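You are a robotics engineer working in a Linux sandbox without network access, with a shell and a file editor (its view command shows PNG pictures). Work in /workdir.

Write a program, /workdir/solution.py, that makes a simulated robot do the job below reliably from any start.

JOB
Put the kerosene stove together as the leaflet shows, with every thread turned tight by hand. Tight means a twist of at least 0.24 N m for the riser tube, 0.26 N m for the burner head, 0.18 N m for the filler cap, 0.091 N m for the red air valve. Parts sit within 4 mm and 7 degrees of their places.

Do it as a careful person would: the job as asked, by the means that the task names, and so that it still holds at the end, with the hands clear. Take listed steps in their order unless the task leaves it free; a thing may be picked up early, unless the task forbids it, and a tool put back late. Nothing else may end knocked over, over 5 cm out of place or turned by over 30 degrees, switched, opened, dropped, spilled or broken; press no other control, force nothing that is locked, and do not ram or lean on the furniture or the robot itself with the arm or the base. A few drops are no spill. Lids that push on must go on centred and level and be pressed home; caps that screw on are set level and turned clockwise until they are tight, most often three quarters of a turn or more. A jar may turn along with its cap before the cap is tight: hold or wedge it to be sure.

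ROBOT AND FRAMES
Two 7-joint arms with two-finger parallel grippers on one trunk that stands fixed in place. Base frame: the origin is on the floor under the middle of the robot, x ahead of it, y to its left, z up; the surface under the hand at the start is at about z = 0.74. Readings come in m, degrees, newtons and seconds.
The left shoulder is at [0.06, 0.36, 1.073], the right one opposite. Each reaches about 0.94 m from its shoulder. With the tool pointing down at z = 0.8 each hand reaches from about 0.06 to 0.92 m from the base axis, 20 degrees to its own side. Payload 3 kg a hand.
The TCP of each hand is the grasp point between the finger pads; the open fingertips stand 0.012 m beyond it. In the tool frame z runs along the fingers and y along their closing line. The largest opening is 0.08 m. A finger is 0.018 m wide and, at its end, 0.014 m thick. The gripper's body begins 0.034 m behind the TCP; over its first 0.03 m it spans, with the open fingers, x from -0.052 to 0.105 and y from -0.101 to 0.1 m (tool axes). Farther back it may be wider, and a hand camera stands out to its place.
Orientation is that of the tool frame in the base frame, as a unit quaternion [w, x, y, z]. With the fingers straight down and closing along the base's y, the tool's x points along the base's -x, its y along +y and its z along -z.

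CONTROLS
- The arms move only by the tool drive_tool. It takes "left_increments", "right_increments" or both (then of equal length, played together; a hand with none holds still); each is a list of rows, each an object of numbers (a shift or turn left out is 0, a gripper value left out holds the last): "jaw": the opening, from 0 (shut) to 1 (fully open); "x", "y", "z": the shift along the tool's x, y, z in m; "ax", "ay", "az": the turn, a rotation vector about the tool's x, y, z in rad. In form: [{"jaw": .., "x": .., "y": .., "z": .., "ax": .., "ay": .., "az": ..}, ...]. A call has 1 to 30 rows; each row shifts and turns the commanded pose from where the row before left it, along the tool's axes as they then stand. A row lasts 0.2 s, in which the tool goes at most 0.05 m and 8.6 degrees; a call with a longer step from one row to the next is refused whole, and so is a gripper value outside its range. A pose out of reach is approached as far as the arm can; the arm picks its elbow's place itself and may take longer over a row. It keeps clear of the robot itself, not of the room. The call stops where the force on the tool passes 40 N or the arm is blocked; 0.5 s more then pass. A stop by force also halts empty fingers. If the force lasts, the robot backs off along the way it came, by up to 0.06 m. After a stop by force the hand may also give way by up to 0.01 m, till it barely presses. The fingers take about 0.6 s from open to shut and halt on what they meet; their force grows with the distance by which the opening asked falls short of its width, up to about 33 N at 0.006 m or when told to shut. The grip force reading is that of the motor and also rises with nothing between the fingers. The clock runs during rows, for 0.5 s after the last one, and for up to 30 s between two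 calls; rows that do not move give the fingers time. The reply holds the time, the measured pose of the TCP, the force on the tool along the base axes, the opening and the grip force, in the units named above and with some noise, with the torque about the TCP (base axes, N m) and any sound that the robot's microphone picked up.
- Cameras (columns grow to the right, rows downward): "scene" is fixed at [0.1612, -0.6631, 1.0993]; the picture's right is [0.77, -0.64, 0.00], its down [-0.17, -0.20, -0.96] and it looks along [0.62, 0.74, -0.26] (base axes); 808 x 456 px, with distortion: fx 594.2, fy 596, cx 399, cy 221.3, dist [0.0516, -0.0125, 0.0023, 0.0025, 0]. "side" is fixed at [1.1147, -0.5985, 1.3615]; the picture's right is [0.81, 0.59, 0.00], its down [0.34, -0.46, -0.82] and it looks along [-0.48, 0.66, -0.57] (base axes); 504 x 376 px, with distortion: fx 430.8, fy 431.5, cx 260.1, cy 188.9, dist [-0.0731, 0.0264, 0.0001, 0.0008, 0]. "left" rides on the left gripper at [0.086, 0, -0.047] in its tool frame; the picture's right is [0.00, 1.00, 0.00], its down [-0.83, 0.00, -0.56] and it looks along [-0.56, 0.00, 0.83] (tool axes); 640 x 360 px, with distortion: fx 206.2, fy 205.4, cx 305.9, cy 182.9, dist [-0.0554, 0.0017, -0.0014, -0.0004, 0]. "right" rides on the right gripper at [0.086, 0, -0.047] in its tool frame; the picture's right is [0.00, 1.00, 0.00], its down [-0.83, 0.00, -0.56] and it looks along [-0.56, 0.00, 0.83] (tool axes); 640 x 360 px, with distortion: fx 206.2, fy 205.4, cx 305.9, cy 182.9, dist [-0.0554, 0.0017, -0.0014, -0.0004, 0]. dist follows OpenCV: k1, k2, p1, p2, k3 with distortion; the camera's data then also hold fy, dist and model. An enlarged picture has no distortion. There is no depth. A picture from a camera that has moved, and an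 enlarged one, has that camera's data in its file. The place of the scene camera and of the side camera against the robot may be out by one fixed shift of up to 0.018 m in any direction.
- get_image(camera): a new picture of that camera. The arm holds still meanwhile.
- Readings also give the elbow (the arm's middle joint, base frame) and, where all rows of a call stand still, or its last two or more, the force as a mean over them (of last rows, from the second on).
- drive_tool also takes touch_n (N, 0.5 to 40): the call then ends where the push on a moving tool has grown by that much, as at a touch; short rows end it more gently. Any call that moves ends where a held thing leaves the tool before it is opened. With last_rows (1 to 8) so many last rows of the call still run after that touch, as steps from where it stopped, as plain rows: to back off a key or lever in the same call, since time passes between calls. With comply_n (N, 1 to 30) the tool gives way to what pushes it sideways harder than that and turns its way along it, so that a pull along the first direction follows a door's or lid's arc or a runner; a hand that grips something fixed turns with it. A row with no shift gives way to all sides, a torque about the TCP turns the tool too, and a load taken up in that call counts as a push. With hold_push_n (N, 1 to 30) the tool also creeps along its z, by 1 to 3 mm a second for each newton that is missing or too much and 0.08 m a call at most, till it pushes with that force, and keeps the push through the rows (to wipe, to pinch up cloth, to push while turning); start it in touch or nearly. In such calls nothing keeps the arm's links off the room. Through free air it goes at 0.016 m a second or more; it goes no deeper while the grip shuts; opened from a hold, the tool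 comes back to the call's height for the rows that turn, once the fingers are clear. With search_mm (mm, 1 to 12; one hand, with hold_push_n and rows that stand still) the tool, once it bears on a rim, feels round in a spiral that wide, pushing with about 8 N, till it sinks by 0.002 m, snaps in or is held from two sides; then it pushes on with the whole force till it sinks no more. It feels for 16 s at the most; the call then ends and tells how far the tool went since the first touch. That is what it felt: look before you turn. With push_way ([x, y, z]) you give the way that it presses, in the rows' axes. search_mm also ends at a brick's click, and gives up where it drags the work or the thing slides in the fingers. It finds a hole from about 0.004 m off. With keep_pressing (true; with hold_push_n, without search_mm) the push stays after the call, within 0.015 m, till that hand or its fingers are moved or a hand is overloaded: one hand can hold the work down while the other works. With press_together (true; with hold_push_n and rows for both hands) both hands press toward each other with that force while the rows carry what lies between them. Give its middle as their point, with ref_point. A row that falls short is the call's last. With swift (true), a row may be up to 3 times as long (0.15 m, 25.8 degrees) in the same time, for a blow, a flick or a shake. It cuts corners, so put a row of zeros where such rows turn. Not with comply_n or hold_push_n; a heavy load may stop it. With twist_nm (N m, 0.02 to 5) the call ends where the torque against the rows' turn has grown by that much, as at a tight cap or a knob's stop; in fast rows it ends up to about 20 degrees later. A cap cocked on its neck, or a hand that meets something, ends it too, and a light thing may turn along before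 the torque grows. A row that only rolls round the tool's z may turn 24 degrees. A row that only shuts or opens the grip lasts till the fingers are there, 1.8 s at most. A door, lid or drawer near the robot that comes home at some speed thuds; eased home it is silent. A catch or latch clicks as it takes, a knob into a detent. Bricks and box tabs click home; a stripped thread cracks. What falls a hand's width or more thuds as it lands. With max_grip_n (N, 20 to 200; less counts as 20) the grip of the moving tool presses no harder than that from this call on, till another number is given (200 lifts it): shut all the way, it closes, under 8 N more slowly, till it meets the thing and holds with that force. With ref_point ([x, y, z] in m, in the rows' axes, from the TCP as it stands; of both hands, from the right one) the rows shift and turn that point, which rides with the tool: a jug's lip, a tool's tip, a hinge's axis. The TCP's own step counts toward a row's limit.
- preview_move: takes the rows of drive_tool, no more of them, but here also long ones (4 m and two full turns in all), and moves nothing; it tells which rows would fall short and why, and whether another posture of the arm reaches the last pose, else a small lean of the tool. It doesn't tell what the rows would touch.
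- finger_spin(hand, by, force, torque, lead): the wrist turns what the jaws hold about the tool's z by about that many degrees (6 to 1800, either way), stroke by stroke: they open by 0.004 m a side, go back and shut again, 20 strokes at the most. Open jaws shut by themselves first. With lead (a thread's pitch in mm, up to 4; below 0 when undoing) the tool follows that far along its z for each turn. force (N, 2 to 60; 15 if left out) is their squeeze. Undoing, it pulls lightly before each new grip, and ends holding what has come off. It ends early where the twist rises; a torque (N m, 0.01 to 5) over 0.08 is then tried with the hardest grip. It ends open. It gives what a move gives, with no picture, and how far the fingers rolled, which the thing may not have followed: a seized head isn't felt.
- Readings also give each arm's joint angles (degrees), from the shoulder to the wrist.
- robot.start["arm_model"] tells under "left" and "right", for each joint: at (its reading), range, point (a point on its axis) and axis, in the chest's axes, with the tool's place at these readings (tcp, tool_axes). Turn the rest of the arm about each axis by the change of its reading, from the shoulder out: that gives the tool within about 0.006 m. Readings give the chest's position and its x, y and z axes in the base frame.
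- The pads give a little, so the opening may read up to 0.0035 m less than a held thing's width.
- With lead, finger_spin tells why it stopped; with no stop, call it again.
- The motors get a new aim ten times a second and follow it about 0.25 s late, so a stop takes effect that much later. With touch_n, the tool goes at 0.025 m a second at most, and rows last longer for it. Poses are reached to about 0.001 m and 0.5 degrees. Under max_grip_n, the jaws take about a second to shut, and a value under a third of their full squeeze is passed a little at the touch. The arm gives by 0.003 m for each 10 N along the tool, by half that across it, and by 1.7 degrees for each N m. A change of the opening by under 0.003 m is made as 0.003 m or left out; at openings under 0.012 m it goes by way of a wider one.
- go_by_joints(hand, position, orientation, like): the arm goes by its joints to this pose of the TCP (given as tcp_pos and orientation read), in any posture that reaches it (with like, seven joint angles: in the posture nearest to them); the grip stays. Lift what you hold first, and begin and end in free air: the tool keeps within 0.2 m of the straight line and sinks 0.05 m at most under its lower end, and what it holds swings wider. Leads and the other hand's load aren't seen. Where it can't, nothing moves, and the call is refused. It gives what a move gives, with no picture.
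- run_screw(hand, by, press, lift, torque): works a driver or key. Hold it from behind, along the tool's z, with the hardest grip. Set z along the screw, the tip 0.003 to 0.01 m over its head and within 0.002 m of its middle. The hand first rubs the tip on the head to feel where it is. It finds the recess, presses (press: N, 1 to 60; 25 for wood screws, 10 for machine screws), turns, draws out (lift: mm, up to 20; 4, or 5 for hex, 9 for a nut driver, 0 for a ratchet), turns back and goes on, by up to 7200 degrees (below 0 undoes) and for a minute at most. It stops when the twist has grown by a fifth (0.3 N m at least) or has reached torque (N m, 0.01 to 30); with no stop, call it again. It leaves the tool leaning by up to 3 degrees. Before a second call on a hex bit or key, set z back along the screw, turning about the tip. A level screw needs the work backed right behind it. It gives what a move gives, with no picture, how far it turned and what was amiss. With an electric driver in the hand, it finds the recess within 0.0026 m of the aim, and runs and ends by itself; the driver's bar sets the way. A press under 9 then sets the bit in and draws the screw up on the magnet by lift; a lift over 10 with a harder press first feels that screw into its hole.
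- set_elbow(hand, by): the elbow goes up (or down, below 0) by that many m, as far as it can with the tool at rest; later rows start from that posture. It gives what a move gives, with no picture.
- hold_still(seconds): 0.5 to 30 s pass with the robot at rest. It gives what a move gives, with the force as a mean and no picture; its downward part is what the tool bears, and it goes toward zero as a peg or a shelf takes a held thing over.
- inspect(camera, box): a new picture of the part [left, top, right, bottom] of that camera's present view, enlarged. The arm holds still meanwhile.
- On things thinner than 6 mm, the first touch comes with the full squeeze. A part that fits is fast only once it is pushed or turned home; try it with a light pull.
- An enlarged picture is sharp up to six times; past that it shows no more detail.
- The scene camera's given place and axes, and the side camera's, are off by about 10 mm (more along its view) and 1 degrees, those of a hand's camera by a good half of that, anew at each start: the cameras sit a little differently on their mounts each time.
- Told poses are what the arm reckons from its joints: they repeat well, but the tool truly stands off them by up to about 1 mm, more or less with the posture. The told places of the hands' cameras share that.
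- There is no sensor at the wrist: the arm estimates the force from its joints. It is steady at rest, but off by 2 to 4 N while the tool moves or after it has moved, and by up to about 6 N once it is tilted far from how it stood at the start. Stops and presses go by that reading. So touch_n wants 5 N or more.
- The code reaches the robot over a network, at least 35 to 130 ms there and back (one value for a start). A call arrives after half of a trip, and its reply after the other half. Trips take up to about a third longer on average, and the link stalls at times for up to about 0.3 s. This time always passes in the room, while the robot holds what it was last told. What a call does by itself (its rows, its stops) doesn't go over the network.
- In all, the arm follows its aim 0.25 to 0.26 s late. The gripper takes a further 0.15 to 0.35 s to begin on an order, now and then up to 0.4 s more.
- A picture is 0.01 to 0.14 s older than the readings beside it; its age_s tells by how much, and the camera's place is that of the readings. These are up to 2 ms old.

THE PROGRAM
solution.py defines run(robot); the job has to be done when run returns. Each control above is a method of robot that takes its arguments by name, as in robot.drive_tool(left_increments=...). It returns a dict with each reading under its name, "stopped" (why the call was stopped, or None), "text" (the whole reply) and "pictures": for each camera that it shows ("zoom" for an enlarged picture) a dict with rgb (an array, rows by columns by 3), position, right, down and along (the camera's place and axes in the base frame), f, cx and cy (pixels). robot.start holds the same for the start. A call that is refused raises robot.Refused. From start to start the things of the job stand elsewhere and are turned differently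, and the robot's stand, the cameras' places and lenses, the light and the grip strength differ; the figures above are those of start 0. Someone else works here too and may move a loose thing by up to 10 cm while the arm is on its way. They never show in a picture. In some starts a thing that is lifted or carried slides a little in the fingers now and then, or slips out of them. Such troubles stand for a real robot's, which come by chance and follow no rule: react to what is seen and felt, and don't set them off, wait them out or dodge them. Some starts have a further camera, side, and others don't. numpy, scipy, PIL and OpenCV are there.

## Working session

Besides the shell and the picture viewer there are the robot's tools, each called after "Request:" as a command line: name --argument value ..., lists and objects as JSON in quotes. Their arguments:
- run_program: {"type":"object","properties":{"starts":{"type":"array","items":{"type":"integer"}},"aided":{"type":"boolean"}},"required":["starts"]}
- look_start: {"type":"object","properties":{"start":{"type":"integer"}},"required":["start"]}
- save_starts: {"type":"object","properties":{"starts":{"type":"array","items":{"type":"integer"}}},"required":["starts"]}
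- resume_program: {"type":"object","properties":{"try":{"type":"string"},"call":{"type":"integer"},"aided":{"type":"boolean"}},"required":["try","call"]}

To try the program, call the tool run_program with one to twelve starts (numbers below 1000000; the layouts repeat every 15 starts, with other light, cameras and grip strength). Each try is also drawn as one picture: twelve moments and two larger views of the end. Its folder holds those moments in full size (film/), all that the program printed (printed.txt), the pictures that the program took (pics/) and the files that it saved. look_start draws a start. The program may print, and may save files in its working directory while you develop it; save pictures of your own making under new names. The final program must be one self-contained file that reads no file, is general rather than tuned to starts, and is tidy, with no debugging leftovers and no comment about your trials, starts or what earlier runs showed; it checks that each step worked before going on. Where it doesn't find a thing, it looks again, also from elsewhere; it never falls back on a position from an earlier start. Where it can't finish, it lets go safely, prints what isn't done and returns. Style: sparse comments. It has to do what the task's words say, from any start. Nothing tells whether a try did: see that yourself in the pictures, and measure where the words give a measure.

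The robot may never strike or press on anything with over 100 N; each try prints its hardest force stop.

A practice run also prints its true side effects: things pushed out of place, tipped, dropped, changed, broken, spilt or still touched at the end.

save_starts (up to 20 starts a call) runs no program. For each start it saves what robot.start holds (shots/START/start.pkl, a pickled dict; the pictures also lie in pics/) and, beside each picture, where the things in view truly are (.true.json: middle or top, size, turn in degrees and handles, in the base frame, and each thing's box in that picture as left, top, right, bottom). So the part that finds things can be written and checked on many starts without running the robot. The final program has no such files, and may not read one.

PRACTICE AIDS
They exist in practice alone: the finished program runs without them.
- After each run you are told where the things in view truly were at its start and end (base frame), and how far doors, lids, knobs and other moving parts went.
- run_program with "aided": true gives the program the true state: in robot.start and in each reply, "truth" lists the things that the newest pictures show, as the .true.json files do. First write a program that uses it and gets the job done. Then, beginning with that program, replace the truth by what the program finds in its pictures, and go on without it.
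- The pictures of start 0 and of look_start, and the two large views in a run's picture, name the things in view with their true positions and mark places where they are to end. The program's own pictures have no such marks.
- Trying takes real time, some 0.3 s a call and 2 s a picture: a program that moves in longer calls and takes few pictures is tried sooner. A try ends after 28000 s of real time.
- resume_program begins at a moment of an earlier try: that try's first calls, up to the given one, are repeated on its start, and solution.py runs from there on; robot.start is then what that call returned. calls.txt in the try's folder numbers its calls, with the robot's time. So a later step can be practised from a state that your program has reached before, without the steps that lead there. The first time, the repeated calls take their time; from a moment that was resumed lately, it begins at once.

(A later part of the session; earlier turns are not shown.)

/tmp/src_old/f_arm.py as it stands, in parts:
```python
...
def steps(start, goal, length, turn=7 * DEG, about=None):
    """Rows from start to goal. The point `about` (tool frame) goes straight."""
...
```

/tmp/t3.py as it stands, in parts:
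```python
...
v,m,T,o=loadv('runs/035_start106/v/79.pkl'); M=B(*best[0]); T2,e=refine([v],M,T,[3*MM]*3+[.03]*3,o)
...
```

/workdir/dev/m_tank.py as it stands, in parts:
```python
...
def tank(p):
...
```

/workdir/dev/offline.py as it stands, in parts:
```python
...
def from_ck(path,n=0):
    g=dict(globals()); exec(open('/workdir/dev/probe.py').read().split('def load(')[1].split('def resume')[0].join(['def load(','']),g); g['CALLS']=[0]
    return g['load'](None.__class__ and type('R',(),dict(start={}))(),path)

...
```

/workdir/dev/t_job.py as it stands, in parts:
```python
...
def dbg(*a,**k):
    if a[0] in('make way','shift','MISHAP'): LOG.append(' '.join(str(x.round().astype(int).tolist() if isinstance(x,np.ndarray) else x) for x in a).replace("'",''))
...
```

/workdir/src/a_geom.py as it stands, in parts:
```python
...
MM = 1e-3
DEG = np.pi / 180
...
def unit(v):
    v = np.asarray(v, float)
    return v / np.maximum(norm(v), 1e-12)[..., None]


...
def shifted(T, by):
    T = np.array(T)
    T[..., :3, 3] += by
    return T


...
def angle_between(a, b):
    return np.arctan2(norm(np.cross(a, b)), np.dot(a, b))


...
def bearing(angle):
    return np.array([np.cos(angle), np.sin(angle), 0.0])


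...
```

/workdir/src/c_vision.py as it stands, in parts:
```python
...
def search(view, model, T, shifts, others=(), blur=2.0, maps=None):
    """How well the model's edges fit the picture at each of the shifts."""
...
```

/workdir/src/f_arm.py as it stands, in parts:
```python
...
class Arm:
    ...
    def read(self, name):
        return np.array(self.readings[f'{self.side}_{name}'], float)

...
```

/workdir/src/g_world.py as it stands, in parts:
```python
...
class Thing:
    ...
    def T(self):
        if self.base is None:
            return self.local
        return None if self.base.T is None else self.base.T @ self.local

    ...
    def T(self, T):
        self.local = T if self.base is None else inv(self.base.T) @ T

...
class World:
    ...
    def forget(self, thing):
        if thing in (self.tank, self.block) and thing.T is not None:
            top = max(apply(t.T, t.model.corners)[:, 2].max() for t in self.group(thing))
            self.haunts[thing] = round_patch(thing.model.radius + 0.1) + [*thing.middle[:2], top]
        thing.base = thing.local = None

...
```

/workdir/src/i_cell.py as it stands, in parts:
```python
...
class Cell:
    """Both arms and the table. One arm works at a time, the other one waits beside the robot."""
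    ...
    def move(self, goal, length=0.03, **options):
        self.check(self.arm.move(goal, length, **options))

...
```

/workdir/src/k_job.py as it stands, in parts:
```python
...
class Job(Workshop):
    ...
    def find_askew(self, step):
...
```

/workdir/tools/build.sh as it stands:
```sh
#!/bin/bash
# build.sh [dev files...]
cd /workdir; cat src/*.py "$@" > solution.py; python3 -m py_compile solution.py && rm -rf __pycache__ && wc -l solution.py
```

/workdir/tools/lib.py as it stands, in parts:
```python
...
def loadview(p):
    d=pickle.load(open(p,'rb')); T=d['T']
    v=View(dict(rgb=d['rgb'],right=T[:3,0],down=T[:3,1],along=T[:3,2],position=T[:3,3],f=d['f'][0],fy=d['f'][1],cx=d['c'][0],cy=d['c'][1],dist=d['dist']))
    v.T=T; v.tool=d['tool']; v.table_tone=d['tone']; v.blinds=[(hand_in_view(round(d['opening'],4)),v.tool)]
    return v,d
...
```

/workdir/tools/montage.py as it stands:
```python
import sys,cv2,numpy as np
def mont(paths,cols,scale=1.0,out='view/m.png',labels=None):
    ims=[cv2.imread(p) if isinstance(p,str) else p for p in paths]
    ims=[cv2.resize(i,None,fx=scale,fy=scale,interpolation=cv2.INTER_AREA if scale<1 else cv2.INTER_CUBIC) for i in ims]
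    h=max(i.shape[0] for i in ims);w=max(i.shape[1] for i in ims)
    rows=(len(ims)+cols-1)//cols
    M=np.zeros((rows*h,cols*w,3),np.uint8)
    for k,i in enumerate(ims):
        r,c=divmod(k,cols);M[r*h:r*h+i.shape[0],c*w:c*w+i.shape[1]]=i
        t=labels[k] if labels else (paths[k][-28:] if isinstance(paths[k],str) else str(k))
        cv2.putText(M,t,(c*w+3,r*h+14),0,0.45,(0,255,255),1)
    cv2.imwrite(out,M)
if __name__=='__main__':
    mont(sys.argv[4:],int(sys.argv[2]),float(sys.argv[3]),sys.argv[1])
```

```bash
cd /workdir && cat > dev/scen2.py <<'E'


# dev: lets some parts go beside their seats
SC=dict(rng=None,todo=None)
_ins=Cell.insert
def _insert(self,step,goal,retried=False):
    w=self.world
    if SC['rng'] is None:
        SC['rng']=np.random.default_rng(int(abs(w.tank.T[0,3])*1e7))
        parts=[p for p in self.steps if p is not w.ring and p not in w.legs]
        SC['todo']={parts[k] for k in SC['rng'].choice(len(parts),2,replace=False)}|({w.filler_cap} if SC['rng'].random()<.5 else set())
    if step.part in SC['todo'] and step is self.steps.get(step.part):
        SC['todo'].discard(step.part)
        a=SC['rng'].uniform(0,6.28); d=SC['rng'].uniform(1.5,4.5)*MM
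        axis=(goal@self.grip)[:3,2]
        goal=shifted(goal,unit(np.cross(axis,bearing(a)))*d)
        self.move(shifted(goal,axis*(step.depth-step.travel+3*MM)),0.01); self.arm.move(goal,0.6*MM,touch_n=5)
        dbg('SCENARIO misseat',step.part.name,round(d/MM,1),round((self.arm.T-goal)[:3,3]@axis/MM,1))
        return True
    return _ins(self,step,goal,retried)
Cell.insert=_insert
E
tools/build.sh dev/rec.py dev/probe.py dev/scen2.py && cat dev/t_job.py | head -60; ls dev
```

```text
2790 solution.py
exec(open('/workdir/dev/offline.py').read())
LOG=[]
def dbg(*a,**k):
    if a[0] in('make way','shift','MISHAP'): LOG.append(' '.join(str(x.round().astype(int).tolist() if isinstance(x,np.ndarray) else x) for x in a).replace("'",''))
print=lambda *a,_p=print,**k: _p(*a,**k) if k else None
def goto(self,q):
    arm=self.arm; load=apply(self.grip,self.held.model.cloud) if self.held else np.zeros((1,3))
    route(arm,q,Relief(self.world.cloud(self.held)),load); put(arm,q)
def put(arm,q):
    T=arm.chain.forward(q[None])[0][0]; r=arm.readings
    r[f'{arm.side}_joint angles']=q/DEG; r[f'{arm.side}_tcp_pos']=T[:3,3]; r[f'{arm.side}_orientation']=np.roll(Rotation.from_matrix(T[:3,:3]).as_quat(),1)
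def amove(arm,goal,*a,**k):
    q,ok=arm.chain.follow(goal[None],arm.q[None]); put(arm,q[0])
Arm.move=amove; Arm.calibrate=lambda a:True
def jaw(arm,o): arm.readings[f'{arm.side}_opening']=o
Arm.jaw=jaw
def take(self,thing,tr):
    self.use(tr.arm); thing.T=tr.source; g=tr.source@tr.grasp.G
    with thing.trying(tr.arm,tr.grasp): self.reach(shifted(g,backing(g)*STAND_OFF),tr.pick)
    put(tr.arm,tr.pick); tr.arm.jaw(tr.grasp.width)
    thing.attach(None); self.held,self.grasp,self.width,self.grip=thing,tr.grasp,tr.grasp.width,inv(tr.grasp.G); self.last=tr
def release(self,T):
    self.arm.move(T@inv(self.grip)); self.held.T=T; self.held=None; self.arm.jaw(ajar(self.width)); self.arm.move(shifted(self.arm.T,backing(self.arm.T)*STAND_OFF))
def set_down(self,goal,near):
    t=self.held; self.reach(shifted(goal@inv(self.grip),EZ*.03),near); release(self,goal)
    rest=min(t.rests,key=lambda T:abs(np.arccos(T[2,2])-np.arccos(np.clip(t.T[2,2],-1,1))))
    up=unit(t.T[2,:3]*[1,1,0] if abs(rest[2,2])<.99 else EX)*norm(rest[2,:2])+EZ*rest[2,2]
    T=turned(t.T,swing(t.T[:3,:3]@up,EZ),t.T[:3,3]); t.T=pose([*T[:2,3],TABLE+rest[2,3]],T[:3,:3])
    LOG.append(f'relay {t.name} {self.arm.side[0]}{self.last.cost:.1f} to {goal[:2,3].round(2)} tilt {np.arccos(np.clip(goal[2,2],-1,1))/DEG:.0f}')
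def drag(self,thing,tr): self.take(thing,tr); release(self,tr.goal)
def place(self,step):
    tr=self.fetch(step); self.reach(tr.goal@lift(step.depth+.03)@inv(self.grip),tr.place); release(self,tr.goal@lift(-step.travel)); step.part.attach(self.world.tank)
    if tr.cost>1.5 or step.part.name=="air valve": LOG.append(f'({step.part.name} {tr.cost:.1f}/{tr.grasp.pitch/DEG:.0f})')
def tighten(self,step):
    p,s=self.plan_strokes(step); self.use(p.arm); self.reach(shifted(p.source@p.grasp.G,EZ*.045),p.pick)
    if s<3: LOG.append(f'({step.part.name} stroke {s/DEG:.0f})')
def nudge(self,part):
    t0=time.time(); p=self.plan_push(part,self.world.cloud(part))
    if not p: raise Mishap(f'no push {time.time()-t0:.0f}s')
    self.use(p.arm); p.arm.jaw(0); self.reach(shifted(p.source,backing(p.source)*STAND_OFF),p.pick)
    way=unit((p.goal-p.source)[:3,3]); tip=(p.source[:3,3]+p.source[:3,2]*8*MM)*[1,1,0]
    part.T=pushed(part,tip+.026*way,.06*way)[-1]; put(p.arm,p.pick); p.arm.move(shifted(p.goal,EZ*.07))
    LOG.append(f'nudge {p.arm.side[0]} from {(tip[:2]/MM).round()} way {heading(way)/DEG:.0f} lean {np.arccos(-p.source[2,2])/DEG:.0f} {time.time()-t0:.0f}s')
Workshop.nudge=nudge
Cell.withdraw=lambda s,w: s.arm.move(shifted(s.arm.T,w)); Cell.travel=goto; Cell.take=take; Cell.set_down=set_down; Cell.drag=drag; Job.place=place; Job.tighten=tighten; Cell.survey=lambda *a:None; Workshop.study_tank=lambda s:None; Job.check_fit=lambda *a:None; World.forget=lambda *a:None
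_p=Job.persist; Job.persist=lambda s,*a,tries=0:_p(s,*a,tries=2)
if __name__=='__main__':
  for n in map(int,sys.argv[1:]):
    job=make_job(n%15,n//15); t0=time.time(); LOG.clear()
    if n%15==6: job.world.tank.T=turned(job.world.tank.T,-EY*5*DEG,np.array([.551,0,.754]))
    job.work()
    print(n,'OK' if len(job.finished)==len(job.steps) else 'FAILED',round(time.time()-t0),'; '.join(LOG),flush=True)
cal.pkl
chaos.py
cold.py
colors.pkl
colors.py
e1.py
e2.py
e3.py
e4.py
e5.py
e6.py
e7.py
e8.py
labels.pkl
labels.py
m_arm.py
m_cal.py
m_fing.py
m_hand.py
m_parts.py
m_tank.py
offline.py
p_tank.pkl
probe.py
r.py
rec.py
s_rake.py
scen.py
scen2.py
t_130.py
t_72.py
t_any.py
t_any2.py
t_cal.py
t_drop.py
t_flip.py
t_foot.py
t_grasp.py
t_home.py
t_job.py
t_leaf.py
t_leg.py
t_map.py
t_plan0.py
t_plan1.py
t_plan2.py
t_rake.py
t_rake2.py
t_ring.py
t_survey.py
v1.py
x_base.py
x_say.py
x_slips.py
```

```bash
cd /workdir && cat dev/offline.py | head -40; grep -n "fitted" runs/042_start137/log.txt | head -8; cat tools/lib.py; sed -n 1,25p dev/t_any.py
```

```text
exec(open('/workdir/tools/lib.py').read())
import time
NAMES={'stove tank':'tank','fuel strainer':'strainer','pump plunger':'plunger','copper spirit cup':'cup','inner flame cap':'inner_cap','outer flame cap':'outer_cap','wind guard':'guard','pan ring':'ring','filler cap':'filler_cap','red air valve':'valve','riser tube':'riser','burner head':'burner'}
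def truth(s):
    out={}
    for f in glob.glob(f'/workdir/shots/{s}/pics/*.true.json'):
        for t in json.load(open(f))['things']: out[(t['name'],tuple(t['centre']))]=t
    return list(out.values())
class FakeRobot:
    def __init__(s,n): s.start=pickle.load(open(f'/workdir/shots/{n}/start.pkl','rb'))
def make_job(n,seed=0):
    rng=np.random.default_rng(seed*100+n)
    job=Job(FakeRobot(n)); w=job.world; tr=truth(n)
    for t in tr:
        if t['name'] in NAMES:
            th=getattr(w,NAMES[t['name']]); m=th.model
            rest=min(th.rests,key=lambda T:abs(np.arccos(np.clip(T[2,2],-1,1))/DEG-t['tilt']))
            T=spin(t['yaw']*DEG if t['tilt']<20 else rng.uniform(0,6.28))@rest
            th.T=shifted(T,(np.array(t['centre'])-apply(T,(m.low+m.high)/2))*[1,1,0]+EZ*TABLE)
    legs=[t for t in tr if t['name']=='stove leg']; a=legs[0]['yaw']*DEG
    p=np.mean([t['centre'] for t in legs],0)
    if len(legs)<3: print('legs missing',n)
    w.block.T=pose([*(p+bearing(a)*0.055)[:2],TABLE])@spin(a)
    for l,s in zip(w.legs,SLOTS): l.T=w.block.T@s
    w.leaflet.T=pose([0.975,0.05,TABLE])
    w.top=np.array([(0.551,-.65),(0.551,.65),(1.25,.65),(1.25,-.65)])
    for t in w.things:
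        if t.T is None: print('missing',n,t.name)
    return job
def from_ck(path,n=0):
    g=dict(globals()); exec(open('/workdir/dev/probe.py').read().split('def load(')[1].split('def resume')[0].join(['def load(','']),g); g['CALLS']=[0]
    return g['load'](None.__class__ and type('R',(),dict(start={}))(),path)

Thing.fixtures=()

Job.finished=property(lambda s:{t for t in s.steps if t.finished})
39:#99 161s/377 fitted strainer 0.81 0.72 [0.75 0.33 0.21] 0.3 [v5]
58:#140 218s/520 fitted filler cap 0.47 0.9 [0.25 -0.06 4.52] 0.2 [v10]
65:#158 246s/598 fitted filler cap 0.58 0.79 [0.06 -0.09 4.14] 0.3 [v12]
68:#170 266s/643 fitted filler cap 0.59 0.81 [0.03 -0.15 3.36] 0.2 [v14]
71:#181 286s/699 fitted filler cap 0.59 0.8 [0.01 -0.15 2.66] 0.3 [v16]
74:#193 308s/746 fitted filler cap 0.6 0.8 [0. -0.15 1.88] 0.3 [v18]
77:#205 328s/771 fitted filler cap 0.58 0.8 [0.05 -0.12 1.21] 0.3 [v20]
80:#216 346s/791 fitted filler cap 0.58 0.78 [0.03 -0.17 0.45] 0.3 [v22]
import pickle,sys,os,glob,json
sys.path.insert(0,'/workdir/tools')
from montage import mont
def load_src(g,upto='z'):
    for f in sorted(glob.glob('/workdir/src/*.py')):
        if os.path.basename(f)[0]<=upto: exec(compile(open(f).read(),f,'exec'),g)
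load_src(globals(),os.environ.get('UPTO','y'))
np.set_printoptions(precision=2,suppress=True,linewidth=170)
def shots(run):
    S=pickle.load(open(f'{run}/shots.pkl','rb'))
    for s in S:
        if s['rgb'].ndim<3: s['rgb']=cv2.imdecode(s['rgb'],1)
    return S
def overlay(view,things,others=(),k=1,crop=None,gamma=0.75,spacing=4):
    im=(255*(view.rgb[:,:,::-1]/255.)**gamma).astype('uint8')
    im=cv2.resize(im,None,fx=k,fy=k,interpolation=cv2.INTER_CUBIC); allp=[]
    for i,(m,T) in enumerate(things):
        _,px,_=outline(view,m,T,[t for j,t in enumerate(things) if j!=i]+list(others),spacing); allp.append(px)
        for u,v in (px+0.5)*k-0.5: cv2.circle(im,(int(round(u*4)),int(round(v*4))),4,[(255,0,255),(0,255,0),(0,255,255)][i%3],-1,cv2.LINE_AA,2)
    if crop:
        px=allp[0]
        if len(px)==0: return cv2.resize(im,(crop,crop))
        c=((px.min(0)+px.max(0))/2+0.5)*k; w=int(np.ptp(px,axis=0).max()*k*1.15)+8
        im=cv2.resize(cv2.getRectSubPix(im,(w,w),(float(c[0]),float(c[1]))),(crop,crop),interpolation=cv2.INTER_AREA)
    return im
def cropped(view,things,size=380,others=(),gamma=0.75):
    _,px,_=outline(view,*things[0])
    k=1 if len(px)==0 else float(np.clip(size/(np.ptp(px,axis=0).max()*1.15+4),0.5,6))
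    return overlay(view,things,others,k,size,gamma,spacing=max(1.5,9/k))
def param_fit(items,p,sig,widths=(4,3,2,1.3,1,1),say=True):
    """items(p) -> list of (view, camT, model, T, others); p dict of params; sig dict of prior sigmas"""
    keys=list(sig); p0=dict(p); p=dict(p)
    def geom(p,fix=None):
        out=[]
        for n,(view,camT,model,T,others) in enumerate(items(p)):
            view.T=camT
            step=fix[n][0] if fix else 4*view.pixel_size(apply(T,model.solids[0].centre))
            P,tg,ow,keep=model.edges(apply(inv(T),view.eye),step)
            P=apply(T,P); px=view.project(P)
            if fix:
                out.append(px[fix[n][1]] if len(px)==len(fix[n][1]) else None); continue
            keep=keep&view.inside(px)
            keep[keep]=~hidden(P[keep]+0.15e-3*ow[keep]@T[:3,:3].T,view.eye,[(model,T),*others])
            al=unit(view.project(P[keep]+1e-4*tg[keep]@T[:3,:3].T)-px[keep])
            out.append((step,keep,px[keep],al[:,::-1]*[1,-1],view))
        return out
    for w in widths:
        G=geom(p); cr=[g[4].crossings(g[2],g[3],3*w+1) if len(g[2]) else (np.zeros((0,3)),)*2 for g in G]
        off=np.concatenate([c[0] for c in cr]); st=np.concatenate([c[1] for c in cr]); J=[]
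        for k in keys:
            e=sig[k]*1e-4; q=dict(p); q[k]+=e
            J.append(np.concatenate([((a-g[2])*g[3]).sum(1)/e if a is not None else np.zeros(len(g[2])) for a,g in zip(geom(q,G),G)]))
        J=np.array(J).T; K=np.diag([1/sig[k]**2 for k in keys]); dr=np.array([p[k]-p0[k] for k in keys]); x=np.zeros(len(keys))
        for _ in range(6):
            L=st*np.exp(-.5*((off-(J@x)[:,None])/w)**2); L/=L.sum(1,keepdims=True)+.25
            H=.3/w**2*(J.T*L.sum(1))@J+K; x=np.linalg.solve(H,.3/w**2*J.T@(L*off).sum(1)-K@dr)
        for k,d in zip(keys,x): p[k]+=d
    sd=np.sqrt(np.diag(np.linalg.inv(H)))
    qs=[(c[1]*np.exp(-.5*(c[0]/1.2)**2)).max(1).mean() if len(c[0]) else 0 for c in cr]
    if say: print(', '.join(f'{k}={p[k]:.2f}'+(f'({s:.1f})' if s>0.15 else '') for k,s in zip(keys,sd))); print('q',np.array(qs))
    geom(p)
    return p
def shots2(run):
    run=run if '/' in str(run) else glob.glob(f'/workdir/runs/{int(run):03d}_*')[0]
    S=[]
    with open(f'{run}/shots.pk','rb') as f:
        while True:
            try: S.append(pickle.load(f))
            except EOFError: break
    for s in S: s['rgb']=cv2.imdecode(s['rgb'],1)
    return S
dbg=lambda *a,**k: print(*a)
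def loadview(p):
    d=pickle.load(open(p,'rb')); T=d['T']
    v=View(dict(rgb=d['rgb'],right=T[:3,0],down=T[:3,1],along=T[:3,2],position=T[:3,3],f=d['f'][0],fy=d['f'][1],cx=d['c'][0],cy=d['c'][1],dist=d['dist']))
    v.T=T; v.tool=d['tool']; v.table_tone=d['tone']; v.blinds=[(hand_in_view(round(d['opening'],4)),v.tool)]
    return v,d
TRUTH=lambda t: None
exec(open('/workdir/dev/offline.py').read())
def pic(run,name,job,side,opening=0.08):
    d=json.load(open(f'{run}/pics/{name}.json')); d['rgb']=cv2.imread(f'{run}/pics/{name}.png')[:,:,::-1]
    a=job.arms[side]; v=View(d,a.mount); v.table_tone=a.table_tone; v.blinds=[(hand_in_view(opening),v.tool)]; return v
if __name__=='__main__':
    run='/workdir/runs/029_start66'; cks=sorted(glob.glob(run+'/ck/*.pkl'),key=lambda p:int(p.split('/')[-1][:-4]))
    job=from_ck([c for c in cks if int(c.split('/')[-1][:-4])<983][-1]); w=job.world
    w.tank.T=pickle.load(open(run+'/v/124.pkl','rb'))['others'][2][1]; w.forget(w.ring); ims=[]
    for name in sys.argv[1:]:
        v=pic(run,name,job,'left' if int(name.split('_')[0])<1095 else 'right'); t=time.time()
        T,e=explore(v,PAN_RING,tumbled(v,PAN_RING),v.size/2,w.solids())
        print(name,round(e,2),np.round(colour_fit(v,PAN_RING,T,w.solids()),2),apply(T,PAN_RING.centre)/MM,T[:3,2],round(time.time()-t,1),(apply(T,PAN_RING.cloud)[:,2].min()-TABLE)/MM); ims.append(overlay(v,[(PAN_RING,T)],w.solids()))
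        pickle.dump(T,open('/tmp/ring66.pkl','wb'))
    mont(ims,2,1.0,'/workdir/view/m.png',sys.argv[1:])
```

```bash
cd /workdir && cat > dev/t_askew.py <<'E'
exec(open('/workdir/dev/offline.py').read())
run='/workdir/runs/042_start137'
import re
seen=set()
for l in open(run+'/log.txt'):
    m=re.search(r'fitted (.+?) 0\..*\[v(\d+)\]',l)
    if m and m[1] not in seen:
        seen.add(m[1]); v,d=loadview(f'{run}/v/{m[2]}.pkl'); call=int(l.split()[0][1:])
        cks=sorted(glob.glob(run+'/ck/*.pkl'),key=lambda p:int(p.split('/')[-1][:-4]))
        job=from_ck([c for c in cks if int(c.split('/')[-1][:-4])<call][-1]); w=job.world
        w.tank.T=next(T for n,T in d['others'] if n=='TANK'); part=next(t for t in w.things if t.name==m[1])
        w.forget(part); job.picture=lambda *a:v; t0=time.time(); dbg=lambda *a,**k: print(*a[:8])
        job.find_askew(job.steps[part])
        print(m[1],part.T is not None and ((part.T-d['things'][0])[:3,3]/MM,round(angle_between(part.T[:3,2],d['things'][0][:3,2])/DEG,1)),round(time.time()-t0,1))
E
timeout 500 python3 dev/t_askew.py; grep -n "placed" src/k_job.py
```

```text
explore strainer 0.82 [0.93 0.72] 0 False [684.16  95.28 838.97] [ 0. -0.  1.]
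strainer (array([ 0.01, -0.09, -0.1 ]), np.float64(0.1)) 4.2
explore filler cap 0.47 [1.  0.9] 0 False [683.07  96.13 850.79] [ 0. -0.  1.]
filler cap (array([ 0.02, -0.01, -0.02]), np.float64(0.0)) 4.5
explore air valve 0.46 [1.   0.76] 0 False [678.93  99.24 869.18] [ 0.05 -0.02  1.  ]
air valve (array([-3.57,  2.02,  3.48]), np.float64(3.0)) 4.5
explore plunger 0.57 [0.88 0.85] 0 True [666.71 -22.61 851.35] [-0.32 -0.55  0.77]
plunger False 3.6
explore riser tube 0.41 [1.   0.94] 0 False [707.72  51.29 854.27] [ 0.01 -0.01  1.  ]
riser tube (array([-0.01, -0.03,  0.05]), np.float64(0.0)) 3.4
explore spirit cup 0.45 [0.97 0.75] 0 False [707.63  52.52 860.68] [ 0.   -0.01  1.  ]
spirit cup (array([-0.02,  0.04,  0.05]), np.float64(0.1)) 3.1
explore burner head 0.53 [1.   0.83] 0 False [708.18  51.67 891.49] [-0.  0.  1.]
burner head (array([-0.  , -0.03,  0.02]), np.float64(0.0)) 5.2
explore inner flame cap 0.7 [1.   0.42] 0 False [707.84  52.25 915.66] [ 0. -0.  1.]
inner flame cap (array([-0.01, -0.  ,  0.01]), np.float64(0.0)) 3.0
explore outer flame cap 0.48 [1.   0.77] 0 False [707.89  52.56 915.16] [-0. -0.  1.]
outer flame cap (array([-0.  ,  0.02,  0.03]), np.float64(0.0)) 3.6
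explore wind guard 0.62 [0.7  0.59] 0 False [708.52  51.86 907.08] [ 0. -0.  1.]
wind guard (array([ 0.02, -0.02, -0.03]), np.float64(0.0)) 3.8
explore leg 1 0.67 [0.98 0.8 ] 0 False [751.46 -24.52 868.26] [-0.   -0.01  1.  ]
leg 1 (array([-0.02, -0.08, -0.03]), np.float64(0.0)) 2.7
explore leg 2 0.57 [0.95 0.74] 0 False [753.07 127.88 868.13] [-0.01 -0.    1.  ]
leg 2 (array([0.61, 0.07, 0.06]), np.float64(0.2)) 2.7
explore leg 3 0.53 [0.94 0.64] 0 False [619.33  53.74 867.98] [ 0.01 -0.01  1.  ]
leg 3 (array([-0.86,  1.13,  0.02]), np.float64(0.5)) 2.9
explore pan ring 0.7 [0.99 0.72] 0 False [710.37  50.86 948.29] [ 0. -0.  1.]
pan ring (array([-0.01,  0.03, -0.02]), np.float64(0.0)) 4.1
9:    placed = None  # the part that was let go on its seat and has yet to be found in order there
123:        self.placed = None
135:        self.placed = part
241:        if part.fitted or part is self.placed or part.T is None and part in self.unseen:
249:        part.local, part.finished, self.placed = spun_like(step.seat, part.local), True, None
```

```bash
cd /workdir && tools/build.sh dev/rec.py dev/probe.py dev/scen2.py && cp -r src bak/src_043
```

```text
2790 solution.py
```

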